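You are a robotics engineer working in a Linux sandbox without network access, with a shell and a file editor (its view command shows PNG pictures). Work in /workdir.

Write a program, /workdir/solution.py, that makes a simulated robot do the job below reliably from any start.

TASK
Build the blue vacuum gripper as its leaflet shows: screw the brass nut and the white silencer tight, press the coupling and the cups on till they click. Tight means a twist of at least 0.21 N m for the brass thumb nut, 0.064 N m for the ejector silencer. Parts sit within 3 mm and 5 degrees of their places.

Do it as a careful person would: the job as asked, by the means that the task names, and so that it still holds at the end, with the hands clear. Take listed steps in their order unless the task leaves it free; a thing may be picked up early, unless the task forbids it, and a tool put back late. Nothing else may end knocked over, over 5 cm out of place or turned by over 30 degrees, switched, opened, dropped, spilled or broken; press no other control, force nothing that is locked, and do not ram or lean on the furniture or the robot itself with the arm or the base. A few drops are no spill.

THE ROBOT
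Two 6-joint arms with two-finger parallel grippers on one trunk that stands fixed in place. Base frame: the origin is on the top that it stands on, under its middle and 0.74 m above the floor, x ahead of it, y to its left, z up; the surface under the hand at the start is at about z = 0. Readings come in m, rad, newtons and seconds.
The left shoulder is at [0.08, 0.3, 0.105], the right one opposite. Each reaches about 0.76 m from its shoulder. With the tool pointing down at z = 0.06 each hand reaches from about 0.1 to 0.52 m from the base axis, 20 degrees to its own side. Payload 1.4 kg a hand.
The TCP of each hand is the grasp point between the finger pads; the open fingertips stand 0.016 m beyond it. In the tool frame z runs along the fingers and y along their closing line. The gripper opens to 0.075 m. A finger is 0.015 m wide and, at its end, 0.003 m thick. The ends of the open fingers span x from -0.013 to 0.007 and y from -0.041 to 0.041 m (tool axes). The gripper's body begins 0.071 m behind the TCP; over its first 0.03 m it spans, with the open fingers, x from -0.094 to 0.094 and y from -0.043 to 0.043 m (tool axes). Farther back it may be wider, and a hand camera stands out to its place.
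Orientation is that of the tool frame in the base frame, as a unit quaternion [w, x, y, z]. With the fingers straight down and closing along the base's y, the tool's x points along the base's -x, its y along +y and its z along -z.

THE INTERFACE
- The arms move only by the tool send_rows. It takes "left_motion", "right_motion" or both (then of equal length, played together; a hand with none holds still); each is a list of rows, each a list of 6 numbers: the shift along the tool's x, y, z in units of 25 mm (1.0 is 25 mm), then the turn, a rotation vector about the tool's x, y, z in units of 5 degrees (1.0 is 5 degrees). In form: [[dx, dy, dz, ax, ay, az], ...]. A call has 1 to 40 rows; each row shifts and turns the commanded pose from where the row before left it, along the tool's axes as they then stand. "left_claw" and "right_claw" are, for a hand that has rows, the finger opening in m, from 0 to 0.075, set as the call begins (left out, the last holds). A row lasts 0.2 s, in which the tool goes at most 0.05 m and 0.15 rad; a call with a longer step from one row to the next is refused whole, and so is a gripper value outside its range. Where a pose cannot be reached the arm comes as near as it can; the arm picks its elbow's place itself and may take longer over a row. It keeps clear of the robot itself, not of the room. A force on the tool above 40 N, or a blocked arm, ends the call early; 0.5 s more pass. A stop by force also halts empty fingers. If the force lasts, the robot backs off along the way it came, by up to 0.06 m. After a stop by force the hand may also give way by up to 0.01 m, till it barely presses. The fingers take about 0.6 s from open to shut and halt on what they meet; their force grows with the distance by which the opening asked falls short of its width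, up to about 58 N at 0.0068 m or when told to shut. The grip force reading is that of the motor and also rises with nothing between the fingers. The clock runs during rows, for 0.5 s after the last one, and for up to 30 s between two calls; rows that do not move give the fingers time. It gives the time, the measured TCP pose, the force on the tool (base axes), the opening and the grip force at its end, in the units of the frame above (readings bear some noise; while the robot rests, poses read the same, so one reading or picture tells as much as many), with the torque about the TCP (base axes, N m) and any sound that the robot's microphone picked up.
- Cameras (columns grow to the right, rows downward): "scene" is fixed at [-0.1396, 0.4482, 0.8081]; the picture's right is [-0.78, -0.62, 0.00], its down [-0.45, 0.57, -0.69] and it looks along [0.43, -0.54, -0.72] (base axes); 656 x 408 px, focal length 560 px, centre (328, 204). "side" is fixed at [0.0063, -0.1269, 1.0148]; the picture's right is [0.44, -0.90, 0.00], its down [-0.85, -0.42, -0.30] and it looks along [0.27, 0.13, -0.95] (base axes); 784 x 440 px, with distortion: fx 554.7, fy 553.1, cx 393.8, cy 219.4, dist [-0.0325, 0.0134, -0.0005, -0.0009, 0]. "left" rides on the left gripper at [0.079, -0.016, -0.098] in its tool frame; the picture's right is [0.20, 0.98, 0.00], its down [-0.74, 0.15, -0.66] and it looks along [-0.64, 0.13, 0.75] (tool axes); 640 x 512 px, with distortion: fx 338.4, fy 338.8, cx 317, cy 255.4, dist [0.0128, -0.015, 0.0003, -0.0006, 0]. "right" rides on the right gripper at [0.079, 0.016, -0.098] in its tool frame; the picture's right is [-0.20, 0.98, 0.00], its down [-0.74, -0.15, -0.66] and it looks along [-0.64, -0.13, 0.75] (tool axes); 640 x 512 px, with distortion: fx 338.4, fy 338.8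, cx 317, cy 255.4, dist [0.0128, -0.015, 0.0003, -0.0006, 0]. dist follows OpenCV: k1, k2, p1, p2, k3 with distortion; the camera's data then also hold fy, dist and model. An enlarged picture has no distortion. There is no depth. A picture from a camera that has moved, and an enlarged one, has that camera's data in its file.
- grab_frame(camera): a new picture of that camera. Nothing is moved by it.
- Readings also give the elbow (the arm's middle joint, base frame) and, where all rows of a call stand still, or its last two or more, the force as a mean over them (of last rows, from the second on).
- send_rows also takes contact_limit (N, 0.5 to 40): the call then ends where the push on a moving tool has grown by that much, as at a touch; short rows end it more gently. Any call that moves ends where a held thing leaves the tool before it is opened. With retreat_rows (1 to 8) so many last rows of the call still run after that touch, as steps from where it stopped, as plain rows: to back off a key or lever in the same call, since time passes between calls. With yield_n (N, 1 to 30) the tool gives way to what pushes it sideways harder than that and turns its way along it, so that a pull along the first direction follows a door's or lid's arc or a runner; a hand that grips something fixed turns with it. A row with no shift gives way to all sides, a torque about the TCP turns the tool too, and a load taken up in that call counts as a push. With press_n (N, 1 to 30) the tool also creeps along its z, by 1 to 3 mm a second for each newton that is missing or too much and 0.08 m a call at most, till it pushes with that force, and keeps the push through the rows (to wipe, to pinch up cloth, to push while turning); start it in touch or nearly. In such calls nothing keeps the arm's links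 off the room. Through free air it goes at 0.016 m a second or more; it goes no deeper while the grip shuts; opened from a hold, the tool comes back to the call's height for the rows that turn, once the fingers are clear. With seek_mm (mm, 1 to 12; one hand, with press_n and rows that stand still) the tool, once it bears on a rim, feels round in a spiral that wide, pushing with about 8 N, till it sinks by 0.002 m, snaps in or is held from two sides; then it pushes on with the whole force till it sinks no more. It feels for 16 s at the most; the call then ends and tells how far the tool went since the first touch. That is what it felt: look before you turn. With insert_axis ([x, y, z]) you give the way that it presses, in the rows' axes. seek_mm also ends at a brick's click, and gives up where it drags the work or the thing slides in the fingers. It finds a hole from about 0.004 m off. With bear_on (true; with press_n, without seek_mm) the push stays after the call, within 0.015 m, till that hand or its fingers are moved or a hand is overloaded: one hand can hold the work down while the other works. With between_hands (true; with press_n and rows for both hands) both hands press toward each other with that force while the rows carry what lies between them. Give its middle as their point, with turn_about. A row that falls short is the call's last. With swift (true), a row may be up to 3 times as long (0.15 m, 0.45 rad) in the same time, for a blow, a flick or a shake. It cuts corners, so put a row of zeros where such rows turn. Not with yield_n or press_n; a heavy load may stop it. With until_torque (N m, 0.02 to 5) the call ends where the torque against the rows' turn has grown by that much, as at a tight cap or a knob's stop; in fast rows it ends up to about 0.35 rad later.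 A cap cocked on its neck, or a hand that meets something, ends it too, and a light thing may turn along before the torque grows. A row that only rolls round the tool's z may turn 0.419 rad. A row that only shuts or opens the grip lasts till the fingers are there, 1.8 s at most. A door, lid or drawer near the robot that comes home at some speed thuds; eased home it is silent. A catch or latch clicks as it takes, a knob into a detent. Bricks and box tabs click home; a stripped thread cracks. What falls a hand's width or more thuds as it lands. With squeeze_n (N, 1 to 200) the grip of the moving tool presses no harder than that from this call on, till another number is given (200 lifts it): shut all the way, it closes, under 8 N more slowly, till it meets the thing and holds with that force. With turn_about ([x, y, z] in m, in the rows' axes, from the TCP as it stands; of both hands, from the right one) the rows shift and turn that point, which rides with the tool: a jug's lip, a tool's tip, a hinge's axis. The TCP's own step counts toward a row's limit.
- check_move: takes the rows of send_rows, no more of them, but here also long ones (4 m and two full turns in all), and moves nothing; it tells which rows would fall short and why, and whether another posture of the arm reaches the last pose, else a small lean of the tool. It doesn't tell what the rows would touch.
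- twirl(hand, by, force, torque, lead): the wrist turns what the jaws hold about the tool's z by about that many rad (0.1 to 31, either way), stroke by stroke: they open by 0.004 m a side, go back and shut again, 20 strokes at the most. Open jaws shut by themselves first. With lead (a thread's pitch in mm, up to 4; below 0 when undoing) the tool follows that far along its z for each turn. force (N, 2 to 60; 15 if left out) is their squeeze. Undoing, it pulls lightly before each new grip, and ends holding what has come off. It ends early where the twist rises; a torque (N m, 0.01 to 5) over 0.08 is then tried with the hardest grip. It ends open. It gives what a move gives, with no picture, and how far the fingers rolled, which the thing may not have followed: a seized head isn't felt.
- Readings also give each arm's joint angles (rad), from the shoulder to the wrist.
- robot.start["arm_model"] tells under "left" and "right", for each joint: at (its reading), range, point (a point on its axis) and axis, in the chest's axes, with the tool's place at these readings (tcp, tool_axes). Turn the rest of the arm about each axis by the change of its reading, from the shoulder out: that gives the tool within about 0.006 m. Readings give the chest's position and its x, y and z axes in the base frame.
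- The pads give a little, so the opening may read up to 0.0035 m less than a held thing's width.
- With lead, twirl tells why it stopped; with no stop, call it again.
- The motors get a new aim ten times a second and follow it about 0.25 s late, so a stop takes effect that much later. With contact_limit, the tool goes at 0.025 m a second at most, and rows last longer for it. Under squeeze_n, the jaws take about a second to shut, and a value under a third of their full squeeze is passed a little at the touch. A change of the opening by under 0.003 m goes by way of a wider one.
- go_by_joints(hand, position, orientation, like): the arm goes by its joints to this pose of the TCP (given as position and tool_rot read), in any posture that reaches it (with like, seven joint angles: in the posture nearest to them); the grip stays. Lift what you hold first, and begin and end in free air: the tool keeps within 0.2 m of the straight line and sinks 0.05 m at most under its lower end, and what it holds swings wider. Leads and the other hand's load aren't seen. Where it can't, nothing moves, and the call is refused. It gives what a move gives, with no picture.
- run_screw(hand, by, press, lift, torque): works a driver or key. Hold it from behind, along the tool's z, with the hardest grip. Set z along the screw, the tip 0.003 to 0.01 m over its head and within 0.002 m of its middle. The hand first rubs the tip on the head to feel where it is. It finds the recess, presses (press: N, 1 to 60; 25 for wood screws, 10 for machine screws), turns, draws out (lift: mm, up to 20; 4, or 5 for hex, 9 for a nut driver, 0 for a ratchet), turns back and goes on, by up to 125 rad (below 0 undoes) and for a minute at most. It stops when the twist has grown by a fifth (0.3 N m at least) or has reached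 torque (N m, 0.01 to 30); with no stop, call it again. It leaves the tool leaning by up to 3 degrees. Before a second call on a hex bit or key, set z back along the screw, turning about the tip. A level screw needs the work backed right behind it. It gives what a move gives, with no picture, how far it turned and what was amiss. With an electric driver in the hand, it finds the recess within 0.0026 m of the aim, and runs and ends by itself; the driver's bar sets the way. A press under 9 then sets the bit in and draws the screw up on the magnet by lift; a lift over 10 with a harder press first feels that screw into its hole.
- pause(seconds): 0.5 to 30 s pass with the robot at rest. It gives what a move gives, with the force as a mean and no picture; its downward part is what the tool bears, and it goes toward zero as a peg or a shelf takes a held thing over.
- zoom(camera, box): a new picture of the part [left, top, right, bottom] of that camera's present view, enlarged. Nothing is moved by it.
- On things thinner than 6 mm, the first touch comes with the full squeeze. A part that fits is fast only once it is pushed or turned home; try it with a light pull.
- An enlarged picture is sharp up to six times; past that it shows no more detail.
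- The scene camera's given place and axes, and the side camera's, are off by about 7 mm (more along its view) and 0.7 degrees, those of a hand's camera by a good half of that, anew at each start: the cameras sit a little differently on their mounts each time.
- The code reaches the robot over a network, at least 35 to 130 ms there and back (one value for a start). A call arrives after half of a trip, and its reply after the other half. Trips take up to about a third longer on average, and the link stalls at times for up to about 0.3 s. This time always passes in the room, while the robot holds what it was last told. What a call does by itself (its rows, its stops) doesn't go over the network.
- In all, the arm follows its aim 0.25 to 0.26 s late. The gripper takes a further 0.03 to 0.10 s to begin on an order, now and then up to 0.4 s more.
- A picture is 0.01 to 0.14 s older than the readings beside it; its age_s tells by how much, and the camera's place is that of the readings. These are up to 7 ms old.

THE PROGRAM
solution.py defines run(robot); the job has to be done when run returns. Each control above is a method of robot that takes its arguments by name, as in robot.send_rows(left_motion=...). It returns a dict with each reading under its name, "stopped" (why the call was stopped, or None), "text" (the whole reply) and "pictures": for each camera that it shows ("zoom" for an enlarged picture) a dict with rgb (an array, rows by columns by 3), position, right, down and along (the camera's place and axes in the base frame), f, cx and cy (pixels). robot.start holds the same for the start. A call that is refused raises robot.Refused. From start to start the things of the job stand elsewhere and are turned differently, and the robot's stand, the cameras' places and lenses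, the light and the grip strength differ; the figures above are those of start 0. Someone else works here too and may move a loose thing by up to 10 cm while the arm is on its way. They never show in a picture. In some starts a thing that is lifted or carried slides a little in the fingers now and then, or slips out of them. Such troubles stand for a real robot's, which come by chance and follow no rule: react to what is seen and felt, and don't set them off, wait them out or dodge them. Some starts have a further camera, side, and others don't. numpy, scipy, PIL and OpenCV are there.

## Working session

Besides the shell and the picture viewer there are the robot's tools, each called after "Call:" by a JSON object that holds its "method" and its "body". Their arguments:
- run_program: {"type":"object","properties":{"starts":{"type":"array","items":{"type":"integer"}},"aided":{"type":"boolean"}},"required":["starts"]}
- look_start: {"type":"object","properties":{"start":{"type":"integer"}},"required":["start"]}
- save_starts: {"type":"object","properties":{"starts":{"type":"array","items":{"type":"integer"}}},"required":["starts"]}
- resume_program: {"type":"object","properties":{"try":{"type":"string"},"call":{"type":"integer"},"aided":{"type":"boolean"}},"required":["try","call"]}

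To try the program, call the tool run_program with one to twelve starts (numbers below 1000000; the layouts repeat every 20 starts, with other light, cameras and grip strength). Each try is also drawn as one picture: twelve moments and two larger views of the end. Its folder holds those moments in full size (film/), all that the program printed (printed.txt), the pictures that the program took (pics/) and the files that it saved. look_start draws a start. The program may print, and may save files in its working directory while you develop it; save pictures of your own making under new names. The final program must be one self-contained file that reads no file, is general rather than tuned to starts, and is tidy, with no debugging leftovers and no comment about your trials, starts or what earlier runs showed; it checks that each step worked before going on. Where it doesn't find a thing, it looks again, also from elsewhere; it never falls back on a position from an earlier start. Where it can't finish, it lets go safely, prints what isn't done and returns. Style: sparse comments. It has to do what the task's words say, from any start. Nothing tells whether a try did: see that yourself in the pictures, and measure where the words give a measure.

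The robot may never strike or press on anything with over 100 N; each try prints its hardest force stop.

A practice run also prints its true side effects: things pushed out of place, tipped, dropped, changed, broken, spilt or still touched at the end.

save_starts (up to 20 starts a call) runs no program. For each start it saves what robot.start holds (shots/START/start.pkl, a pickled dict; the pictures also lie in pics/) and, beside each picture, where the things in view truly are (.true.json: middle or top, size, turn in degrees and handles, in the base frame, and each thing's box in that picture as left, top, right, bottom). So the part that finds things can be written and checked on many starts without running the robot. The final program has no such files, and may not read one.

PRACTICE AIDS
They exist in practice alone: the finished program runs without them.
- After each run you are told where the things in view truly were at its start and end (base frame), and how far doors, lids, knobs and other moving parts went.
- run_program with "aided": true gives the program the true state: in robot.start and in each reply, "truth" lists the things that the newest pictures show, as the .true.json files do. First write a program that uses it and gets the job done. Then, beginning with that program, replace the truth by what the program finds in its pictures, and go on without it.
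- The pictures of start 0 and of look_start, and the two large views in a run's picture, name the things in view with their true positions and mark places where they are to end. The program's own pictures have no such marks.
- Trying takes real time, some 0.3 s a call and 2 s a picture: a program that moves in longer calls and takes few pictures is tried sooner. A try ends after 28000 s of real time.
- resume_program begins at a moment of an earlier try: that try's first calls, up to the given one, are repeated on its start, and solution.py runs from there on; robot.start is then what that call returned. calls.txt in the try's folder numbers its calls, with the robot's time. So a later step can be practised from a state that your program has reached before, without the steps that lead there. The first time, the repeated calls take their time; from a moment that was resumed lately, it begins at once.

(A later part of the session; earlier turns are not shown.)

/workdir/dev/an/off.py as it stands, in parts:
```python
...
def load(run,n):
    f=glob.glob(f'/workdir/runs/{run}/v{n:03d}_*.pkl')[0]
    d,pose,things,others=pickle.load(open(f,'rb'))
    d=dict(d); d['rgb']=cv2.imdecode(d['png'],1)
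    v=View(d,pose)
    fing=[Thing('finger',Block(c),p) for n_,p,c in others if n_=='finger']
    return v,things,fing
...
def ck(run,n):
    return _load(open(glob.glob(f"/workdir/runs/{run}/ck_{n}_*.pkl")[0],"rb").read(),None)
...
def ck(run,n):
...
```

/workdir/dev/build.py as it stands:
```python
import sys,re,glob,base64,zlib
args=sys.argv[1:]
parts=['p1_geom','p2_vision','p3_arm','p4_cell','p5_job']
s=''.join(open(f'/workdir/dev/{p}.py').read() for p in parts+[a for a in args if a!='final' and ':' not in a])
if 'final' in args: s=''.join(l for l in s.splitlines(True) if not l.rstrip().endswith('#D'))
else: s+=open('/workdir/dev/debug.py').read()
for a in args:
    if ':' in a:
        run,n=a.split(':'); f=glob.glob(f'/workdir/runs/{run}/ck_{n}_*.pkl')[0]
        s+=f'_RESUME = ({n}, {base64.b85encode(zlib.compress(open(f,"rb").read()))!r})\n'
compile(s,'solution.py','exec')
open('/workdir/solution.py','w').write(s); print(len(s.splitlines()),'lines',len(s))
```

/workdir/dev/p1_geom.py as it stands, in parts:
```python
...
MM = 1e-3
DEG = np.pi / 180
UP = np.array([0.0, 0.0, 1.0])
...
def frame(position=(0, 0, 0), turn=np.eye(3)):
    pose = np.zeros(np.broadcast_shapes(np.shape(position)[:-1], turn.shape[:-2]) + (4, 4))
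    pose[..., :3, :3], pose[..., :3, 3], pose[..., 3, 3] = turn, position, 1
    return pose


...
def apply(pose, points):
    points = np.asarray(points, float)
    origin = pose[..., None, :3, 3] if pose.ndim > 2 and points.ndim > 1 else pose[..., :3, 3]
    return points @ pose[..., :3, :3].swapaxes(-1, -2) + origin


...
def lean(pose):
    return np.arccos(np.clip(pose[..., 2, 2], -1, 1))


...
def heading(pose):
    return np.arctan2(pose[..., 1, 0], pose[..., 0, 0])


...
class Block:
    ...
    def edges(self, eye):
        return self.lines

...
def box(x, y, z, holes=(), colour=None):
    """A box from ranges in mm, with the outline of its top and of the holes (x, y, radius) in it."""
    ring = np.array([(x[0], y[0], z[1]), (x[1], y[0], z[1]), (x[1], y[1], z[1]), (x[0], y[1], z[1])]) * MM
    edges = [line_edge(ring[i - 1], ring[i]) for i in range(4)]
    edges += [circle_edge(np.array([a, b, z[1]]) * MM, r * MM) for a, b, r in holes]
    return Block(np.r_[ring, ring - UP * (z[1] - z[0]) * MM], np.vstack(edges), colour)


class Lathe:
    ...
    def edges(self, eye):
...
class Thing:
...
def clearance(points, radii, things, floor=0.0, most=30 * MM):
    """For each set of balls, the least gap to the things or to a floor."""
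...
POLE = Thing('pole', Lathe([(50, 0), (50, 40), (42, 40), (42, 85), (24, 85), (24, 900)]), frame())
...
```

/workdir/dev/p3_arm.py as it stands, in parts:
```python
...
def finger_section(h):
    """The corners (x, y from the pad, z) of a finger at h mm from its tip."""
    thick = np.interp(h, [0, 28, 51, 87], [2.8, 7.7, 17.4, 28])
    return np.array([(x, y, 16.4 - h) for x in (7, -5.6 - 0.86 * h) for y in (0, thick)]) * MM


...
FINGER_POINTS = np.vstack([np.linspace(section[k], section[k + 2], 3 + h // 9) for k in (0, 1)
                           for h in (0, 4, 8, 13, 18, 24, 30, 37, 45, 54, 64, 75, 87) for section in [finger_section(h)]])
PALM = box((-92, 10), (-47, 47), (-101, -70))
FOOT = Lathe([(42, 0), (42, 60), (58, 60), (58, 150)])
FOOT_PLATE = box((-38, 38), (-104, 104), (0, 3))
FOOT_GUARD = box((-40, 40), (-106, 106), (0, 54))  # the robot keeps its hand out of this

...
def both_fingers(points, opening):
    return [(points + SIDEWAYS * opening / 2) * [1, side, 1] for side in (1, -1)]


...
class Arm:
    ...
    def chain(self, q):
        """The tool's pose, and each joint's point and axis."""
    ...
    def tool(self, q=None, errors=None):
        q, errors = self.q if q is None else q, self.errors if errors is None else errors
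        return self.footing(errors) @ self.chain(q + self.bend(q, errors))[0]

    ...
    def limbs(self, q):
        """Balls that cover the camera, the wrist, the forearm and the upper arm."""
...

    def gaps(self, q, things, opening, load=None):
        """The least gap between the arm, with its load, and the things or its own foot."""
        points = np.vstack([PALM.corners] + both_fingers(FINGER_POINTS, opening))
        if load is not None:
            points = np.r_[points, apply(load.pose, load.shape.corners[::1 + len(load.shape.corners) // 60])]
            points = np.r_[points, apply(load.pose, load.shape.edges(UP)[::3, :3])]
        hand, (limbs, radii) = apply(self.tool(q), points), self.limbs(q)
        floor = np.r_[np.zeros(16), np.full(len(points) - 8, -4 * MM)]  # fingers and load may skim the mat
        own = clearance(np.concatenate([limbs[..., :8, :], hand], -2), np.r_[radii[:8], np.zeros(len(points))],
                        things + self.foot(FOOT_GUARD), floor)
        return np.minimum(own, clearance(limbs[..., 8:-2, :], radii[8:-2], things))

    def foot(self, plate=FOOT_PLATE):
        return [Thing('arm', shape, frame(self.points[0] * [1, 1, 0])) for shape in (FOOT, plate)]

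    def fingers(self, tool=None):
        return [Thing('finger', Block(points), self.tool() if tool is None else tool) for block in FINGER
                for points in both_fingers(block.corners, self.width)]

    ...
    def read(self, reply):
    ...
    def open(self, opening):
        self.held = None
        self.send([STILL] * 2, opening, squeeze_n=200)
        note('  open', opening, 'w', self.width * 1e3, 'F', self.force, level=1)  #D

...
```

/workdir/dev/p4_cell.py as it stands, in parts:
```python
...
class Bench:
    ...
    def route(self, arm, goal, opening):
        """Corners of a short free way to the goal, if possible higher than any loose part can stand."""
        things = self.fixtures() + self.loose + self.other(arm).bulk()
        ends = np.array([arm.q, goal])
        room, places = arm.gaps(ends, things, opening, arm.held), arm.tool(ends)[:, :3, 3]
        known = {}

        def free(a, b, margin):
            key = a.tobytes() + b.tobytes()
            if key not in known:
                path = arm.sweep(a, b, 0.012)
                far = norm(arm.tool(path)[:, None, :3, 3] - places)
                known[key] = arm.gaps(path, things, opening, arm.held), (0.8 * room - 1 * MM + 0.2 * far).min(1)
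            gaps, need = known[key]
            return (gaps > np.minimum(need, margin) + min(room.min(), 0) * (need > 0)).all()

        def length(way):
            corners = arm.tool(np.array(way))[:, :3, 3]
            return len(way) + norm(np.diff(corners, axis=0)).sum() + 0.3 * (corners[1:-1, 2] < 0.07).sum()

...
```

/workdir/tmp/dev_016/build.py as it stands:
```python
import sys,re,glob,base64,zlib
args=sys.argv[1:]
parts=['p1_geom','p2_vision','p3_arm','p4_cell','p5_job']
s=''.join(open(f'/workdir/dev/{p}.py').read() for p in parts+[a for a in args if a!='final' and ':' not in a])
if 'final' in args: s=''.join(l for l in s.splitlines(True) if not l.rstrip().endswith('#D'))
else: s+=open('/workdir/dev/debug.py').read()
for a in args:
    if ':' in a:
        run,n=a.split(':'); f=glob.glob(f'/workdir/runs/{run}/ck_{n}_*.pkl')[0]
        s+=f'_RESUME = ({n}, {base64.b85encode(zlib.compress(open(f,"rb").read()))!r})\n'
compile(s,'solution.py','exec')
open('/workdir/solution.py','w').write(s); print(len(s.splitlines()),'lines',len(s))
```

```bash
cd /workdir && cat > /tmp/g2.py <<'EOF'
exec(open('/workdir/dev/an/off.py').read())
import re
np.set_printoptions(precision=1,suppress=True,linewidth=200)
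j=ck('022_start43',180); arm=j.arms[0]
print(arm.points[0], arm.limits*100)
out=pickle.load(open('/workdir/runs/020_start3/guard.pkl','rb'))
G=Thing('g',FOOT_GUARD,frame(arm.points[0]*[1,1,0]))
F=Thing('g',FOOT,frame(arm.points[0]*[1,1,0]))
def parts(q,o):
    t=arm.chain(q)[0]
    fp=apply(t,np.vstack(both_fingers(FINGER_POINTS,o)))
    pl=apply(t,PALM.corners)
    cam=apply(t,np.array([[86,16,-106]])*MM)
    return [clearance(p,np.zeros(len(p)),[X],-1,.1)*1e3 for X in (G,F) for p in (fp,pl,cam)]+[clearance(fp,np.zeros(len(fp)),[POLE],-1,.1)*1e3, clearance(cam,np.zeros(1),[POLE],-1,.1)*1e3]
rows=[]
for o,p,t in out:
    m=re.search(r'row (\d+): ([^;]*);',t)
    if m and 'body' in m.group(2):
        k=int(m.group(1))-1
        T=arm.chain(p[k])[0]
        rows.append((parts(p[k],o)[0],o,k,np.array(parts(p[k-1],o)),np.array(parts(p[k],o)),(T[:3,3]-arm.points[0]*[1,1,0])*1e3,heading(T)/DEG,180-lean(T)/DEG))
rows.sort(key=lambda r:r[0])
for r in rows[:110]: print(r[1],r[2],r[3],r[4],r[5],round(r[6]),round(r[7]))
print('OK ones')
ok=[(min(parts(q,o)[0] for q in p[-6:]),o,np.array(parts(p[-1],o)),(arm.chain(p[-1])[0][:3,3]-arm.points[0]*[1,1,0])*1e3) for o,p,t in out if 'every row' in t]
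ok.sort(key=lambda r:r[0])
for r in ok[:25]: print(round(r[0],1),*r[1:])
EOF
python /tmp/g2.py
```

```text
[ 0.1 -0.3  0.1] [[-258.3  301.9]
 [-153.6  205.9]
 [   3.5  305.4]
 [-153.6  153.6]
 [   3.5  310.7]
 [-205.9  205.9]]
0.075 34 [ -4.3  49.4  80.6  25.7  46.3 100.   91.   73.4] [ -7.3  41.4  80.6  25.7  46.3 100.   89.6  72. ] [ 56.4 139.2  37. ] 165 26
0.03 25 [  1.8  71.3 100.   22.5  69.6  69.6 100.  100. ] [ -6.1  70.9 100.   22.9  69.7  63.1 100.  100. ] [  10.3 -101.5   64.1] 122 39
0.03 37 [ -2.5  36.2  89.1  31.2  26.9  74.3 100.  100. ] [ -5.   28.3  81.1  31.2  26.9  74.3 100.  100. ] [ -61.8 -116.5   21.4] 147 6
0.03 35 [ -4.4  62.  100.   35.4  31.1  40.9 100.  100. ] [ -4.9  54.1  95.8  35.4  31.1  40.2 100.  100. ] [  55.8 -105.1   37.5] 75 4
0.03 36 [ -3.3  52.8  89.5  24.9  20.6  70.5  93.9 100. ] [ -4.3  44.8  81.5  24.9  20.6  70.5  92.3 100. ] [ 59.9 111.2  29.1] -36 0
0.075 36 [ -3.1  52.8 100.   22.7  46.8 100.  100.   79. ] [ -4.3  45.2 100.   22.7  46.8 100.  100.   79. ] [ 54.1 147.9  29.2] 138 0
0.03 37 [ -4.   44.9  81.6  34.6  29.8  59.9  73.5 100. ] [ -4.1  37.3  73.6  34.6  29.8  59.9  72.4 100. ] [ 46.4 126.7  21.3] -40 0
0.03 37 [ -1.9  24.7  85.2  13.2   9.   67.4 100.  100. ] [ -3.6  16.7  85.1  13.2   9.   67.4 100.  100. ] [ -66.  -103.5   12.8] 125 27
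0.03 38 [ -2.2  37.4  73.7  39.5  35.1  44.3  66.7 100. ] [ -3.   29.4  65.7  39.5  35.1  44.3  66.4 100. ] [-66.1 109.2  13.4] -101 0
0.03 27 [  5.   81.5  81.2  17.6  19.1 100.  100.  100. ] [ -3.   73.5  73.2  17.5  19.1 100.  100.  100. ] [ 12.4 118.1  68.8] 179 26
0.075 32 [  0.8  44.1 100.   22.   42.6 100.   49.9 100. ] [ -2.6  36.1 100.   22.   41.8 100.   47.6 100. ] [ 39.9 145.   61.8] 0 23
0.03 30 [  5.6  90.5 100.   18.1  14.9  81.9 100.  100. ] [ -2.4  82.5 100.   18.1  14.9  80.4 100.  100. ] [  -3.6 -119.3   68.8] 174 8
0.03 27 [  5.9  91.7 100.    1.7   3.9 100.  100.  100. ] [ -2.1  83.7 100.   -0.7   0.2 100.  100.  100. ] [-52.4 105.7  68.8] 58 5
0.075 29 [  2.9  86.  100.   35.4  61.5  49.2 100.  100. ] [ -1.9  78.  100.   36.9  61.5  41.4 100.  100. ] [  -8.4 -105.3   62.5] 74 19
0.03 29 [  6.3  88.5 100.    4.   10.1 100.  100.  100. ] [ -1.7  80.5 100.    4.   10.1 100.  100.  100. ] [-31.1 116.3  68.9] 165 3
0.03 30 [  6.4  85.1 100.   16.5  11.5  57.6 100.  100. ] [ -1.6  81.1 100.   16.4  11.5  52.3 100.  100. ] [-16.  112.8  69.2] -12 5
0.03 29 [  6.5  92.4 100.    7.4   7.4  84.  100.  100. ] [ -1.5  84.4 100.    7.4   7.4  81.2 100.  100. ] [ -5.7 108.7  68.9] 10 0
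0.075 38 [  1.6  18.6  39.8  41.3  57.8 100.   32.2 100. ] [ -1.5  10.6  39.8  41.3  57.8 100.   30.2 100. ] [-64.2 163.7  13.3] -1 35
0.03 29 [  6.5  92.6 100.    0.7  -1.9  95.4 100.  100. ] [ -1.5  84.6 100.    0.6  -1.9  92.9 100.  100. ] [35.6 95.  68.9] 158 0
0.075 29 [  6.6  92.3 100.    6.2  20.6  71.9 100.  100. ] [ -1.4  85.7 100.    6.2  20.6  66.1 100.  100. ] [  24.3 -117.5   69.8] -180 17
0.03 30 [  6.6  92.6 100.    9.9   6.7 100.  100.  100. ] [ -1.4  84.6 100.    9.9   6.7  98.6 100.  100. ] [ 40.7 103.   68.9] 158 0
0.03 30 [  6.6  92.6 100.    5.3   0.9  87.4 100.  100. ] [ -1.4  84.6 100.    5.3   0.8  84.7 100.  100. ] [ 45.7 -96.4  69. ] 35 0
0.075 31 [  6.6  92.9 100.    9.5   8.8  39.7  89.1 100. ] [ -1.4  84.9 100.    9.5   8.8  33.5  89.1 100. ] [-2.5 98.9 69. ] -129 1
0.075 31 [  6.7  92.9 100.    3.6  14.6  47.7 100.  100. ] [ -1.3  84.9 100.    3.6  14.6  42.7 100.  100. ] [  26.5 -114.7   69.1] 165 0
0.03 31 [  6.7  92.7 100.   15.4  10.5  53.3 100.  100. ] [ -1.3  84.7 100.   15.4  10.5  48.7 100.  100. ] [   7.7 -114.7   69.1] 161 0
0.075 29 [  6.7  65.8 100.   10.4  21.3  84.2 100.  100. ] [ -1.3  57.8 100.   10.4  21.3  79.4 100.  100. ] [ 56.6 -99.6  69.9] 51 16
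0.075 31 [  6.7  92.7 100.   14.4  34.6 100.  100.  100. ] [ -1.3  84.8 100.   14.4  34.5 100.  100.  100. ] [ 34.  133.8  69.1] 162 0
0.075 31 [  6.7  92.7 100.    3.1  17.5  60.3  65.4 100. ] [ -1.3  84.8 100.    3.1  17.5  56.2  65.4 100. ] [ 14.8 121.6  69.1] -27 0
0.03 31 [  6.7  92.7 100.   22.5  18.   34.7 100.  100. ] [ -1.3  84.7 100.   22.5  18.   27.1 100.  100. ] [ 40.  105.3  69.1] -64 0
0.075 31 [  6.7  92.7 100.   13.5  17.   51.9 100.  100. ] [ -1.3  84.7 100.   13.5  16.9  47.1 100.  100. ] [ 72.7 -84.4  69.1] 84 0
0.075 31 [  6.8  92.8 100.   18.3  24.6  62.8 100.  100. ] [ -1.2  84.8 100.   18.3  24.6  58.9 100.  100. ] [  61.7 -105.4   69.2] 70 0
0.075 31 [  6.8  92.8 100.   19.5  34.6 100.   59.6 100. ] [ -1.2  84.9 100.   19.5  34.5  98.2  58.1 100. ] [-36.3 135.   69.2] -145 0
0.075 28 [  6.9  62.8 100.   11.3  35.   56.2 100.  100. ] [ -1.   57.8 100.   11.8  35.   48.3 100.  100. ] [ -2.1 -91.6  70.3] 61 18
0.075 31 [  6.8  93.2 100.   25.9  25.1  41.4 100.  100. ] [ -0.4  84.7 100.   25.9  25.1  35.3 100.  100. ] [ -18.5 -110.6   69.2] 44 0
0.075 28 [  7.8  47.4 100.   12.   27.2  94.2  45.5 100. ] [ -0.2  47.4 100.   12.   27.2  89.   43.4 100. ] [-68.7  92.7  70.8] -128 29
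0.075 28 [  4.8  56.7 100.   20.1  37.8  97.2 100.  100. ] [  0.1  56.7 100.   20.1  37.9  92.8 100.  100. ] [ 87.2 -85.3  63.3] 60 36
0.03 27 [  8.2  67.5 100.    2.1  -2.6  88.3 100.  100. ] [  0.2  67.5 100.    2.1  -2.6  82.6 100.  100. ] [  2.2 -99.9  70.8] -6 35
0.03 29 [  6.5  92.4 100.    4.4   3.5  79.9 100.  100. ] [  0.4  84.4 100.    4.3   3.5  76.9 100.  100. ] [52.9 91.4 68.9] -25 0
0.075 30 [  6.6  92.5 100.    1.5  22.9 100.  100.   71.9] [  0.5  84.6 100.    1.5  22.9 100.  100.   71.9] [ 12.9 142.8  68.9] 145 0
0.075 32 [  3.9  84.7 100.    0.1  18.8 100.   77.5 100. ] [  0.8  76.7 100.    0.1  18.7 100.   75.4 100. ] [-77.2  96.3  61. ] -140 0
0.075 36 [  4.1  41.8  73.2  17.6  14.9  56.  100.  100. ] [  0.8  33.8  73.2  17.6  14.8  56.  100.  100. ] [-92.7 108.6  28.7] -92 25
0.075 25 [  8.8  71.3 100.    3.3  49.4  67.4 100.  100. ] [  0.8  71.3 100.    3.4  49.5  59.7 100.  100. ] [ 58.4 -53.6  71.5] 119 33
0.03 31 [  7.3  94.1 100.   50.3  55.5  41.   72.7 100. ] [  0.8  86.2 100.   50.6  55.5  33.   72.5 100. ] [  3.1 119.9  69.5] -106 5
0.03 33 [  2.3  70.9  84.1  25.3  14.8   1.  100.  100. ] [  1.2  63.   76.1  25.3  14.    1.  100.  100. ] [-63.1  99.7  52.6] -79 16
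0.075 28 [  3.3  77.8 100.   50.3  71.4 100.   80.7 100. ] [  1.9  69.8 100.   50.5  71.4 100.   78.7 100. ] [ 21.  150.2  63.8] -170 40
0.03 25 [  9.9  61.7 100.   16.1  54.5  85.5  70.9 100. ] [  2.   61.7 100.   16.2  54.5  79.5  70.9 100. ] [-14.5  96.8  72.1] -123 41
0.075 31 [  5.2  73.8  59.   -1.2   0.6  30.5 100.  100. ] [  2.3  65.7  51.   -1.2  -4.9  30.5 100.  100. ] [  40.1 -117.    68.5] 76 35
0.03 35 [  4.   60.8 100.   35.7  38.1 100.   89.2 100. ] [  2.3  52.8 100.   35.7  38.1 100.   86.8 100. ] [-44.6 131.5  37.1] -172 0
0.075 36 [  5.7  35.9  64.4  31.   42.4  79.3  58.3 100. ] [  2.5  27.9  64.4  31.   42.3  79.3  57.2 100. ] [ -0.5 167.9  29. ] -30 33
0.03 31 [  4.9  56.4  60.8  33.1  32.9 100.   95.7 100. ] [  3.4  48.4  60.8  33.   32.9 100.   93.7 100. ] [-25.4 132.2  45. ] 5 28
0.03 35 [ 12.   20.7 100.   13.9   4.6 100.  100.  100. ] [  4.   12.7 100.   13.8   4.6 100.  100.  100. ] [113.  125.7  37.2] 8 23
0.075 37 [  7.7  45.5 100.   43.   60.5 100.   45.2 100. ] [  5.1  37.5  73.8  43.1  60.5 100.   43.2 100. ] [  4.7 166.5  21.5] -171 0
0.03 30 [ 13.2  97.1 100.    2.    1.3  53.  100.  100. ] [  5.2  89.1 100.   -2.1  -6.7  50.4 100.  100. ] [  14.1 -102.4   76.7] 167 12
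0.075 31 [  8.1  80.9  79.6  -7.8  -3.8  10.6  95.5 100. ] [  5.3  72.9  71.6  -7.8  -3.9  10.6  95.5 100. ] [-24.7 111.3  68.5] -37 26
0.075 30 [ 13.5  98.  100.   -2.   10.8  89.7 100.  100. ] [  5.8  90.1 100.   -4.8  10.6  87.8 100.  100. ] [-78.8  90.3  76.8] -120 10
0.075 29 [ 14.2  90.8 100.    0.1  22.7 100.   93.3 100. ] [  6.2  82.8 100.   -3.4  21.9  98.4  90.5 100. ] [-12.7 122.9  77.1] 20 6
0.075 29 [ 14.5 100.  100.   -2.2  14.4 100.  100.   89.6] [  6.5  92.7 100.   -2.7  13.6 100.  100.   89.6] [-81.2 114.8  76.9] 69 0
0.075 30 [ 14.3  58.3 100.    5.2  33.6 100.   80.3 100. ] [  6.7  50.5 100.    5.1  33.6 100.   78.4 100. ] [ 35.7 142.2  77.5] 15 24
0.03 32 [ 12.4  68.4 100.    9.9  13.8 100.  100.  100. ] [  7.4  60.7 100.    9.9  13.8 100.  100.  100. ] [ 86.6 -72.7  44.9] 38 0
0.03 27 [ 14.4  99.9 100.   -0.    4.1  78.7 100.  100. ] [  9.3  91.9 100.   -2.6  -3.3  75.5 100.  100. ] [65.7 72.  76.8] -39 4
0.075 34 [ 10.5  67.2  93.9   6.8  22.3  93.5 100.  100. ] [  9.5  59.2  85.9   6.8  22.2  93.4 100.  100. ] [ -67.8 -112.6   44.9] -12 7
0.03 35 [ 11.4  62.1 100.   33.1  28.6  11.7 100.  100. ] [ 10.   54.1  96.6  33.1  28.6   7.9 100.  100. ] [-78.9 -85.8  37.5] 92 5
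0.03 29 [ 20.8  96.5  94.4   6.4   2.2   1.6 100.  100. ] [ 12.8  88.5  86.4   5.9   2.1   1.6 100.  100. ] [  -5.3 -118.3   84.6] 123 27
0.03 26 [ 22.2 100.  100.    2.9  13.7 100.  100.  100. ] [ 14.2 100.  100.    1.4   7.2 100.  100.  100. ] [ 52.1 -87.1  84.8] 17 3
0.03 26 [ 22.2  71.6 100.    1.5  14.6 100.  100.  100. ] [ 14.3  63.6 100.    1.4   8.6 100.  100.  100. ] [   2.2 -114.    85.6] -25 21
0.075 29 [ 22.7 100.  100.    1.8  14.9  73.2  98.5 100. ] [ 14.7 100.  100.    0.1   8.6  68.1  98.5 100. ] [-66.2  85.2  85.1] -111 0
0.03 32 [ 15.6  85.3 100.   50.7  47.   25.6 100.  100. ] [ 15.6  77.3 100.   50.7  46.9  17.6 100.  100. ] [  68.6 -111.6   61.3] 152 0
0.075 22 [ 16.2  80.2 100.    8.7  54.4  82.7  46.6 100. ] [ 16.7  70.4 100.   -2.3  45.9  81.4  54.4 100. ] [-24.6  82.9  87.5] -109 37
0.075 22 [ 21.8  96.6 100.    5.4  52.4  74.6 100.  100. ] [ 16.9  95.6 100.   -5.2  44.1  74.2 100.  100. ] [65.3  5.4 87.4] 171 37
0.03 23 [ 27.3  92.4  81.2  -2.7  -3.6  81.3 100.  100. ] [ 17.4  84.   82.3  -9.9 -12.   78.3 100.  100. ] [ 76.7 -62.7  84.7] 77 33
0.03 29 [ 21.9  95.9 100.    2.2   0.1 100.  100.  100. ] [ 17.4  87.9 100.   -4.5  -7.9 100.  100.  100. ] [ 19.  139.8  84.8] 41 8
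0.075 23 [ 18.2  81.3 100.    5.4  50.8  86.6 100.  100. ] [ 17.5  62.2 100.   -4.8  42.7  85.4 100.  100. ] [ 85.9 -24.8  87.8] 120 38
0.03 26 [ 22.3 100.  100.    1.2  12.6 100.  100.  100. ] [ 18.3 100.  100.   -5.1   4.6 100.  100.  100. ] [ -67.6 -103.7   84.8] -170 0
0.075 35 [ 19.   35.  100.   67.2  86.  100.    2.4  70.4] [ 19.1  35.  100.   68.1  86.4 100.    0.4  70.3] [-98.  199.9  38.5] 175 36
0.075 32 [ 23.1  71.1  66.1   0.8  -3.   15.7 100.  100. ] [ 20.2  63.   58.1   0.8  -5.7  15.7 100.  100. ] [-83.  -72.3  60.5] 13 29
0.03 24 [ 28.9 100.  100.    0.9  12.8  71.5 100.  100. ] [ 20.9 100.  100.   -2.1   4.8  69.7 100.  100. ] [ 67.7 -69.1  92.7] -147 21
0.03 24 [ 30.4 100.  100.   -1.6  21.6 100.  100.  100. ] [ 22.4 100.  100.   -4.2  14.  100.  100.  100. ] [-43.1  86.8  92.8] -176 0
0.03 24 [ 30.4 100.  100.   -1.9  21.1 100.  100.  100. ] [ 22.4 100.  100.   -4.9  13.1 100.  100.  100. ] [-4.3 90.3 92.9] 173 0
0.03 24 [ 30.5 100.  100.   -1.7  21.1 100.  100.  100. ] [ 22.4 100.  100.   -4.6  13.3 100.  100.  100. ] [67.3 75.5 92.8] 111 0
0.03 25 [ 30.5 100.  100.   -5.1  21.1  94.  100.  100. ] [ 22.4 100.  100.   -8.1  13.1  89.3 100.  100. ] [ 7.3 85.7 92.9] 176 0
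0.075 34 [ 22.6  69.5 100.   76.9  74.2  13.9  90.1 100. ] [ 22.6  61.5  97.8  76.9  74.2  10.1  87.  100. ] [ 81.8 127.9  45.5] -102 0
0.075 27 [ 30.6 100.  100.   -1.4  23.8 100.   90.7 100. ] [ 22.6 100.  100.   -2.9  17.2 100.   90.7 100. ] [-60.   96.9  92.9] -152 0
0.03 31 [ 25.8  84.4 100.    1.3  -3.   59.5 100.  100. ] [ 22.9  76.4 100.    1.3  -3.   56.6 100.  100. ] [-94.1 -41.   61. ] 106 0
0.075 29 [ 28.1 100.  100.    1.9  30.8 100.  100.  100. ] [ 24.5  92.5 100.   -1.6  30.3 100.  100.  100. ] [109.  -65.7  76.9] 42 0
0.075 21 [ 25.   53.6 100.    2.1  19.6  85.8 100.  100. ] [ 24.6  49.2 100.   -6.3  12.2  85.5 100.  100. ] [95.7 39.6 97.1] -74 33
0.075 29 [ 28.9 100.  100.    3.   29.6 100.  100.  100. ] [ 24.7  92.5 100.   -0.6  29.2 100.  100.  100. ] [105.  -80.5  76.9] 31 0
0.03 22 [ 26.9  58.6 100.    3.7   7.2  83.8 100.  100. ] [ 25.   49.  100.   -3.3   6.1  83.7 100.  100. ] [ 74.4 -56.4  95.7] -120 38
0.075 23 [ 24.2  53.2 100.    8.6  31.9  88.  100.  100. ] [ 25.4  41.7 100.    3.3  24.3  88.  100.  100. ] [92.9 48.  95.5] -75 40
0.075 33 [ 28.1  77.5 100.   82.9  82.9  17.8 100.  100. ] [ 27.   69.5 100.   82.9  82.9   9.8 100.  100. ] [105.6  96.8  53.5] -137 0
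0.03 37 [ 30.   45.1  79.2  59.4  56.    5.4 100.  100. ] [ 27.3  37.1  71.2  59.4  56.    5.4 100.  100. ] [103.9 -79.3  21.3] 127 1
0.075 31 [ 27.4  69.8 100.   38.3  61.4  34.6 100.  100. ] [ 27.4  61.8 100.   41.1  61.5  26.9 100.  100. ] [ 90.  -66.1  46.7] 165 20
0.075 31 [ 32.7  64.3 100.    2.9  24.5 100.  100.  100. ] [ 27.7  56.3 100.    2.9  24.4 100.  100.  100. ] [129.1   0.7  61.3] 78 12
0.03 25 [ 30.9 100.  100.   -2.5  21.5  73.4 100.  100. ] [ 28.6 100.  100.   -5.4  13.5  66.9 100.  100. ] [88.5 -9.7 93. ] -105 3
0.03 23 [ 36.4 100.  100.   -2.3  19.8 100.  100.  100. ] [ 29.3 100.  100.   -9.6  13.  100.  100.  100. ] [-89.3 -16.4  92.8] -103 0
0.075 29 [ 30.6 100.  100.    0.9  17.3  98.1 100.  100. ] [ 29.4 100.  100.   -2.1  12.4  94.3 100.  100. ] [112.7 -32.   85. ] 87 0
0.075 23 [ 35.8 100.   82.5  -9.2   6.2  43.1 100.  100. ] [ 29.9  94.3  73.  -14.8  -1.7  40.7 100.  100. ] [ 91.3  63.2 100.8] -93 40
0.03 23 [ 35.  100.  100.    0.6  26.3  88.5 100.  100. ] [ 30.1  94.5 100.   -5.7  22.   86.8 100.  100. ] [-12.5 -86.8 101.4] -178 13
0.075 25 [ 38.3 100.  100.   -5.1  31.9 100.  100.  100. ] [ 30.3 100.  100.   -5.1  24.6 100.  100.  100. ] [-58.2  95.8 101. ] 46 5
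0.03 29 [ 32.9  91.6 100.   -1.6  -4.4  66.6 100.  100. ] [ 31.4  83.6 100.   -1.6  -5.2  64.1 100.  100. ] [97.5 20.3 68.8] -84 5
0.03 32 [ 34.6  76.6 100.    5.2   0.4  75.8 100.  100. ] [ 31.8  69.1 100.    5.2   0.4  74.4 100.  100. ] [100.4  34.5  53. ] 124 0
0.03 32 [ 33.4  81.  100.    3.9  -1.   33.9 100.  100. ] [ 32.4  73.   92.4   3.8  -1.   33.6 100.  100. ] [-94.8  55.   60.7] 28 12
0.075 35 [ 34.   61.6  97.8  86.6  84.   11.9  44.9 100. ] [ 33.5  53.6  89.8  86.6  84.   11.8  39.8 100. ] [ 13.9 155.9  37.6] -81 0
0.075 33 [ 34.4  59.   46.5   2.  -11.2  20.2 100.  100. ] [ 34.2  51.   38.5   2.  -16.5  20.2 100.  100. ] [117.8  20.6  52.5] 161 34
0.075 30 [ 36.4  96.8 100.    2.1  15.9  71.1 100.  100. ] [ 34.5  88.8 100.   -1.9  15.8  69.5 100.  100. ] [119.9  36.1  76.8] -90 13
0.075 31 [ 35.7  91.3 100.   64.3  61.9  21.9 100.  100. ] [ 34.7  83.4 100.   64.3  60.9  13.9 100.  100. ] [119.2  91.1  69.1] -119 7
0.075 32 [ 38.5  53.1 100.   84.5 100.  100.    2.3  51.5] [ 35.   52.5 100.   84.5 100.  100.    0.   51.4] [-56.3 210.3  62.5] 178 29
0.075 36 [ 37.3  49.5  69.   71.8  66.5  21.   27.1 100. ] [ 35.5  41.5  61.1  71.8  66.5  21.   24.5 100. ] [-67.1 157.3  29.2] -38 12
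0.075 28 [ 41.4  64.8 100.    9.1   8.9 100.   54.7  79.1] [ 36.2  56.8 100.    9.1   8.8 100.   54.5  79.1] [-54.3 182.   93.2] 72 28
0.075 29 [ 38.5 100.  100.   -1.8  10.2 100.  100.  100. ] [ 36.4  92.7 100.   -2.7   9.1 100.  100.  100. ] [125.2 -75.1  76.9] -82 0
0.03 30 [ 39.9  93.4 100.   71.5  64.    6.3  51.2 100. ] [ 37.4  85.4  94.   71.5  61.1   1.7  51.2 100. ] [-35.3 165.4  76.8] -58 19
OK ones
-3.8 0.03 [ -3.5  58.2  99.1  62.2 100.   63.9 100.  100. ] [  57.2 -106.7   16.6]
-3.4 0.03 [ -3.4  29.2 100.   31.   29.7 100.  100.   62.4] [ 32.2 145.9  13.1]
-3.3 0.075 [ -3.3  29.4  93.3  33.9  51.7  94.9  81.6 100. ] [ 74.2 139.1  13.4]
-3.1 0.075 [ -3.1  30.2 100.   21.4  38.  100.  100.  100. ] [104.1 -97.   13.6]
-3.0 0.03 [ -3.   29.4  68.8  41.5  36.8  71.7  66.5 100. ] [ 49.  133.9  13.3]
-2.3 0.075 [ -2.3  29.4 100.   39.6  64.5 100.   32.  100. ] [-39.4 166.9  13.4]
0.0 0.075 [  0.   18.3  30.   29.4  28.3  66.7  75.1 100. ] [ 44.4 149.3  12.8]
1.2 0.03 [  1.3  23.6  97.3  47.6  43.2 100.  100.  100. ] [ 32.  145.5  15. ]
3.5 0.03 [  3.5  25.4  69.4  38.7  30.5  54.5 100.  100. ] [ 70.5 126.3  13. ]
3.7 0.075 [  3.7  23.2  98.2  57.7  73.8 100.   54.4 100. ] [  0.8 159.8  15.8]
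4.7 0.03 [  4.7  29.3  85.7  29.6  25.   67.9 100.  100. ] [96.  89.  13.2]
5.7 0.03 [  5.7  30.2 100.   41.4  37.5  91.9 100.  100. ] [ 98.7 102.7  13.3]
6.2 0.075 [  6.3 -10.6 100.   33.8  43.3 100.  100.  100. ] [171.  -73.1  14.2]
6.8 0.03 [  6.8  29.3 100.   55.6  62.5 100.   92.1  61.1] [ 25.6 159.7  13.3]
6.9 0.075 [  6.9  44.2 100.   36.   53.9  97.7 100.  100. ] [117.3 108.5  13.4]
7.7 0.075 [  7.7  27.6 100.   28.3  46.5 100.  100.   98.7] [101.2 132.5  13.3]
7.9 0.03 [  7.9  29.4  65.6  49.9  46.   99.6  57.6 100. ] [  9.5 150.6  13.3]
7.9 0.075 [  7.9  29.4  65.7  20.8  37.4 100.  100.  100. ] [ 69.5 125.4  13.3]
8.2 0.075 [  8.3  24.   96.4  17.8  37.8 100.  100.  100. ] [ 89.1 128.1  14.4]
9.1 0.03 [  9.1  28.7  60.3  56.7  50.6  86.9  87.5 100. ] [ 31.5 152.3  13.4]
9.5 0.03 [  9.5  26.3  62.4  51.   48.4 100.   71.1 100. ] [  1.  152.   13.1]
10.6 0.075 [ 10.6  30.7  82.3  57.7  68.6  69.1  50.1 100. ] [ 52.4 153.5  14.2]
11.5 0.075 [ 11.5  29.7  66.   58.4  72.1 100.   40.6 100. ] [ 18.8 175.2  13.7]
12.0 0.075 [ 12.   17.5  72.   54.3  62.   85.9  69.8 100. ] [ 27.9 188.   13.2]
12.8 0.075 [ 12.8  52.  100.   50.8  68.1 100.  100.   60.8] [ 67.5 187.   13.6]
```

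```bash
cd /workdir && cat > /tmp/g3.py <<'EOF'
exec(open('/workdir/dev/an/off.py').read())
import re
np.set_printoptions(precision=1,suppress=True,linewidth=200)
j=ck('022_start43',180); arm=j.arms[0]
out=pickle.load(open('/workdir/runs/020_start3/guard.pkl','rb'))
B=arm.points[0]*[1,1,0]; print(B*1e3)
HULL=np.linspace(finger_section(0),finger_section(87),20).reshape(-1,3)
pos,neg=[],[]
for o,p,t in out:
    m=re.search(r'row (\d+): ([^;]*);',t)
    if m and 'body' in m.group(2):
        k=int(m.group(1))-1; neg.append((o,p[k])); pos+= [(o,q) for q in p[max(k-3,0):k]]
    elif 'every row' in t: pos+=[(o,q) for q in p[-4:]]
def pts(S,P): return np.array([apply(arm.chain(q)[0],np.vstack(both_fingers(P,o))) for o,q in S])-B
for nm,P in (('hull',HULL),('pw',FINGER_POINTS)):
    A,N=pts(pos,P),pts(neg,P)
    def g(X,a,b,h): return np.max(np.abs(X*1e3)-[a,b,h],-1).min(-1)
    res=[]
    for a in np.arange(33,42,.5):
        for b in np.arange(99,108,.5):
            for h in (52,53,54,55,56):
                res.append(((g(N,a,b,h)<0).sum()-(g(A,a,b,h)<0).sum(),(g(A,a,b,h)<0).sum(),a,b,h))
    res.sort(reverse=True); print(nm,res[:8])
EOF
python /tmp/g3.py; ls shots | head -30; python - <<'EOF'
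import json,glob
for s in (12,):
    for f in glob.glob(f'/workdir/shots/{s}/pics/*scene.true.json'):
        d=json.load(open(f)); print(f, json.dumps(d)[:1500])
EOF
```

```text
[  59.9 -300.     0. ]
hull [(np.int64(28), np.int64(5), np.float64(35.0), np.float64(102.5), 56), (np.int64(28), np.int64(5), np.float64(35.0), np.float64(102.0), 56), (np.int64(28), np.int64(4), np.float64(35.0), np.float64(101.5), 56), (np.int64(27), np.int64(8), np.float64(33.0), np.float64(107.5), 56), (np.int64(27), np.int64(8), np.float64(33.0), np.float64(107.0), 56), (np.int64(27), np.int64(6), np.float64(35.5), np.float64(102.5), 56), (np.int64(27), np.int64(6), np.float64(35.5), np.float64(102.0), 56), (np.int64(27), np.int64(6), np.float64(35.0), np.float64(103.5), 56)]
pw [(np.int64(31), np.int64(4), np.float64(34.0), np.float64(103.5), 56), (np.int64(30), np.int64(6), np.float64(35.5), np.float64(102.0), 56), (np.int64(30), np.int64(5), np.float64(35.5), np.float64(101.5), 56), (np.int64(30), np.int64(4), np.float64(34.0), np.float64(103.0), 56), (np.int64(30), np.int64(4), np.float64(34.0), np.float64(102.5), 56), (np.int64(30), np.int64(4), np.float64(34.0), np.float64(102.0), 56), (np.int64(30), np.int64(4), np.float64(33.5), np.float64(103.5), 56), (np.int64(30), np.int64(3), np.float64(35.5), np.float64(101.0), 56)]
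0
1
10
11
12
13
14
15
16
17
18
19
2
3
4
5
6
7
8
9
/workdir/shots/12/pics/000_scene.true.json {"time_s": 0.0, "things": [{"name": "cup stem", "centre": [0.373, -0.016, 0.024], "size": [0.018, 0.018, 0.047], "yaw": 98.0, "tilt": 0, "foot_top_z": [0.0, 0.047], "box": [264, 193, 274, 211]}, {"name": "cup stem", "centre": [0.412, 0.17, 0.024], "size": [0.018, 0.018, 0.047], "yaw": -172.0, "tilt": 0, "foot_top_z": [0.0, 0.047], "box": [180, 252, 187, 263]}, {"name": "cup stem", "centre": [0.305, -0.19, 0.024], "size": [0.018, 0.018, 0.047], "yaw": -108.0, "tilt": 0, "foot_top_z": [0.0, 0.047], "box": [344, 153, 353, 171]}, {"name": "cup stem", "centre": [0.179, 0.192, 0.024], "size": [0.018, 0.018, 0.047], "yaw": -154.0, "tilt": 0, "foot_top_z": [0.0, 0.047], "box": [277, 334, 288, 350]}, {"name": "clamp plate", "centre": [0.294, -0.286, 0.005], "size": [0.116, 0.056, 0.009], "yaw": -95.0, "tilt": 0, "foot_top_z": [0.0, 0.009], "box": [350, 121, 404, 166]}, {"name": "brass thumb nut", "centre": [0.129, -0.143, 0.008], "size": [0.03, 0.03, 0.015], "yaw": -22.0, "tilt": 0, "foot_top_z": [0.0, 0.015], "box": [405, 214, 421, 229]}, {"name": "ejector silencer", "centre": [0.11, -0.23, 0.015], "size": [0.018, 0.018, 0.029], "yaw": 153.0, "tilt": 0, "foot_top_z": [0.0, 0.029], "box": [438, 188, 449, 203]}, {"name": "hose coupling", "centre": [0.165, 0.009, 0.012], "size": [0.017, 0.017, 0.024], "yaw": 138.0, "tilt": 0, "foot_top_z": [0.0, 0.024], "box": [347, 262, 357, 276]}, {"name": "suction cup", "centre": [0.224, 0.121, 0.012], "size": [0.026, 0.026, 0.024], "yaw": -16.0, "ti
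```

```bash
cd /workdir && python - <<'EOF'
import re
p='dev/p3_arm.py'; s=open(p).read()
s=s.replace("FOOT_GUARD = box((-40, 40), (-106, 106), (0, 54))  # the robot keeps its hand out of this",
"FOOT_GUARD = box((-35, 35), (-102, 102), (0, 55))  # the robot keeps its hands, as it reads them, out of this")
old=s[s.index("    def gaps(self, q, things"):s.index("    def fingers(self")]
new='''    def gaps(self, q, things, opening, load=None):
        """The least gap between the arm, with its load, and the things or the robot's feet."""
        points = np.vstack([PALM.corners] + both_fingers(FINGER_POINTS, opening))
        guards = [Thing('guard', FOOT_GUARD, frame(self.points[0] * [1, side, 0])) for side in (1, -1)]
        guarded = clearance(apply(self.chain(q)[0], points), 0, guards, -1)
        if load is not None:
            points = np.r_[points, apply(load.pose, load.shape.corners[::1 + len(load.shape.corners) // 60])]
            points = np.r_[points, apply(load.pose, load.shape.edges(UP)[::3, :3])]
        hand, (limbs, radii) = apply(self.tool(q), points), self.limbs(q)
        floor = np.r_[np.zeros(16), np.full(len(points) - 8, -4 * MM)]  # fingers and load may skim the mat
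        own = clearance(np.concatenate([limbs[..., :8, :], hand], -2), np.r_[radii[:8], np.zeros(len(points))],
                        things + self.foot(), floor)
        return np.min([own, guarded, clearance(limbs[..., 8:-2, :], radii[8:-2], things)], axis=0)

    def foot(self):
        return [Thing('arm', shape, frame(self.points[0] * [1, 1, 0])) for shape in (FOOT, FOOT_PLATE)]

'''
s=s.replace(old,new); open(p,'w').write(s)
p='dev/p4_cell.py'; s=open(p).read()
old=s[s.index("                known[key] = arm.gaps(path"):s.index("        def length(way)")]
new='''                known[key] = arm.gaps(path, things, opening, arm.held), (slack + 0.2 * far).min(1)
            gaps, need = known[key]
            return (gaps > np.minimum(need, margin)).all()

'''
s=s.replace(old,new)
s=s.replace("        known = {}\n","        slack, known = room - 0.2 * np.abs(room) - 1 * MM, {}\n")
open(p,'w').write(s)
EOF
python dev/build.py; python - <<'EOF'
import json,glob
d=json.load(open('/workdir/shots/12/pics/000_scene.true.json'))
for t in d['things']: print({k:v for k,v in t.items() if k!='box'})
print(d.keys())
print(glob.glob('/workdir/shots/12/pics/*'))
EOF
```

```text
1998 lines 101202
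{'name': 'cup stem', 'centre': [0.373, -0.016, 0.024], 'size': [0.018, 0.018, 0.047], 'yaw': 98.0, 'tilt': 0, 'foot_top_z': [0.0, 0.047]}
{'name': 'cup stem', 'centre': [0.412, 0.17, 0.024], 'size': [0.018, 0.018, 0.047], 'yaw': -172.0, 'tilt': 0, 'foot_top_z': [0.0, 0.047]}
{'name': 'cup stem', 'centre': [0.305, -0.19, 0.024], 'size': [0.018, 0.018, 0.047], 'yaw': -108.0, 'tilt': 0, 'foot_top_z': [0.0, 0.047]}
{'name': 'cup stem', 'centre': [0.179, 0.192, 0.024], 'size': [0.018, 0.018, 0.047], 'yaw': -154.0, 'tilt': 0, 'foot_top_z': [0.0, 0.047]}
{'name': 'clamp plate', 'centre': [0.294, -0.286, 0.005], 'size': [0.116, 0.056, 0.009], 'yaw': -95.0, 'tilt': 0, 'foot_top_z': [0.0, 0.009]}
{'name': 'brass thumb nut', 'centre': [0.129, -0.143, 0.008], 'size': [0.03, 0.03, 0.015], 'yaw': -22.0, 'tilt': 0, 'foot_top_z': [0.0, 0.015]}
{'name': 'ejector silencer', 'centre': [0.11, -0.23, 0.015], 'size': [0.018, 0.018, 0.029], 'yaw': 153.0, 'tilt': 0, 'foot_top_z': [0.0, 0.029]}
{'name': 'hose coupling', 'centre': [0.165, 0.009, 0.012], 'size': [0.017, 0.017, 0.024], 'yaw': 138.0, 'tilt': 0, 'foot_top_z': [0.0, 0.024]}
{'name': 'suction cup', 'centre': [0.224, 0.121, 0.012], 'size': [0.026, 0.026, 0.024], 'yaw': -16.0, 'tilt': 0, 'foot_top_z': [0.0, 0.024]}
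{'name': 'suction cup', 'centre': [0.158, -0.083, 0.012], 'size': [0.026, 0.026, 0.024], 'yaw': -129.0, 'tilt': 0, 'foot_top_z': [0.0, 0.024]}
{'name': 'suction cup', 'centre': [0.359, -0.273, 0.012], 'size': [0.026, 0.026, 0.024], 'yaw': 75.0, 'tilt': 0, 'foot_top_z': [0.0, 0.024]}
{'name': 'suction cup', 'centre': [0.374, -0.124, 0.012], 'size': [0.026, 0.026, 0.024], 'yaw': 179.0, 'tilt': 0, 'foot_top_z': [0.0, 0.024]}
{'name': 'inlet filter', 'centre': [0.415, 0.33, 0.02], 'size': [0.024, 0.024, 0.04], 'yaw': -90.0, 'tilt': 0, 'foot_top_z': [0.0, 0.04]}
{'name': 'blue pump head', 'centre': [0.31, 0.32, 0.013], 'size': [0.056, 0.1, 0.025], 'yaw': -90.0, 'tilt': 0, 'foot_top_z': [0.0, 0.025]}
{'name': 'pump diaphragm', 'centre': [0.418, 0.405, 0.007], 'size': [0.044, 0.044, 0.014], 'yaw': -90.0, 'tilt': 0, 'foot_top_z': [0.0, 0.015]}
{'name': 'valve plate', 'centre': [0.31, 0.408, 0.005], 'size': [0.056, 0.1, 0.01], 'yaw': -90.0, 'tilt': 0, 'foot_top_z': [0.0, 0.01]}
dict_keys(['time_s', 'things'])
['/workdir/shots/12/pics/000_scene.png', '/workdir/shots/12/pics/000_left.json', '/workdir/shots/12/pics/000_left.png', '/workdir/shots/12/pics/000_side.true.json', '/workdir/shots/12/pics/000_scene.json', '/workdir/shots/12/pics/000_scene.true.json', '/workdir/shots/12/pics/000_right.true.json', '/workdir/shots/12/pics/000_right.png', '/workdir/shots/12/pics/000_left.true.json', '/workdir/shots/12/pics/000_side.json', '/workdir/shots/12/pics/000_right.json', '/workdir/shots/12/pics/000_side.png']
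```

```bash
cd /workdir && python - <<'EOF'
import json,glob
for L in range(20):
    T={}
    for f in glob.glob(f'/workdir/shots/{L}/pics/*.true.json'):
        for t in json.load(open(f))['things']: T[(t['name'],tuple(t['centre']))]=t
    own=('cup stem','clamp plate','brass thumb nut','ejector silencer','hose coupling','suction cup')
    print(L,sum(k[0] in own for k in T),[(k[0],k[1],T[k]['yaw']) for k in T if k[0] not in own and abs(k[1][1]+.1)<.42][:6])
EOF
nproc
```

```text
0 12 []
1 12 []
2 12 []
3 12 [('pump diaphragm', (0.368, 0.305, 0.007), -90.0), ('inlet filter', (0.365, 0.23, 0.02), -90.0), ('vacuum gripper leaflet', (0.491, -0.216, 0.133), -89.0), ('valve plate', (0.26, 0.308, 0.005), -90.0)]
4 12 [('valve plate', (0.36, 0.308, 0.005), -90.0), ('inlet filter', (0.465, 0.23, 0.02), -90.0), ('pump diaphragm', (0.468, 0.305, 0.007), -90.0), ('blue pump head', (0.36, 0.22, 0.013), -90.0)]
5 12 []
6 12 [('inlet filter', (0.415, 0.28, 0.02), -90.0), ('blue pump head', (0.31, 0.27, 0.013), -90.0)]
7 12 [('pump diaphragm', (0.418, 0.305, 0.007), -90.0), ('inlet filter', (0.415, 0.23, 0.02), -90.0), ('valve plate', (0.31, 0.308, 0.005), -90.0), ('blue pump head', (0.31, 0.22, 0.013), -90.0)]
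8 12 [('pump diaphragm', (0.418, 0.305, 0.007), -90.0), ('inlet filter', (0.415, 0.23, 0.02), -90.0), ('valve plate', (0.31, 0.308, 0.005), -90.0), ('blue pump head', (0.31, 0.22, 0.013), -90.0)]
9 12 []
10 12 []
11 12 [('inlet filter', (0.415, 0.28, 0.02), -90.0), ('blue pump head', (0.31, 0.27, 0.013), -90.0)]
12 12 []
13 12 []
14 12 []
15 12 []
16 12 [('valve plate', (0.36, 0.308, 0.005), -90.0), ('inlet filter', (0.465, 0.23, 0.02), -90.0), ('pump diaphragm', (0.468, 0.305, 0.007), -90.0), ('blue pump head', (0.36, 0.22, 0.013), -90.0)]
17 12 []
18 12 [('inlet filter', (0.415, 0.28, 0.02), -90.0), ('blue pump head', (0.31, 0.27, 0.013), -90.0)]
19 12 [('valve plate', (0.36, 0.308, 0.005), -90.0), ('pump diaphragm', (0.468, 0.305, 0.007), -90.0), ('inlet filter', (0.465, 0.23, 0.02), -90.0), ('blue pump head', (0.36, 0.22, 0.013), -90.0)]
2
```

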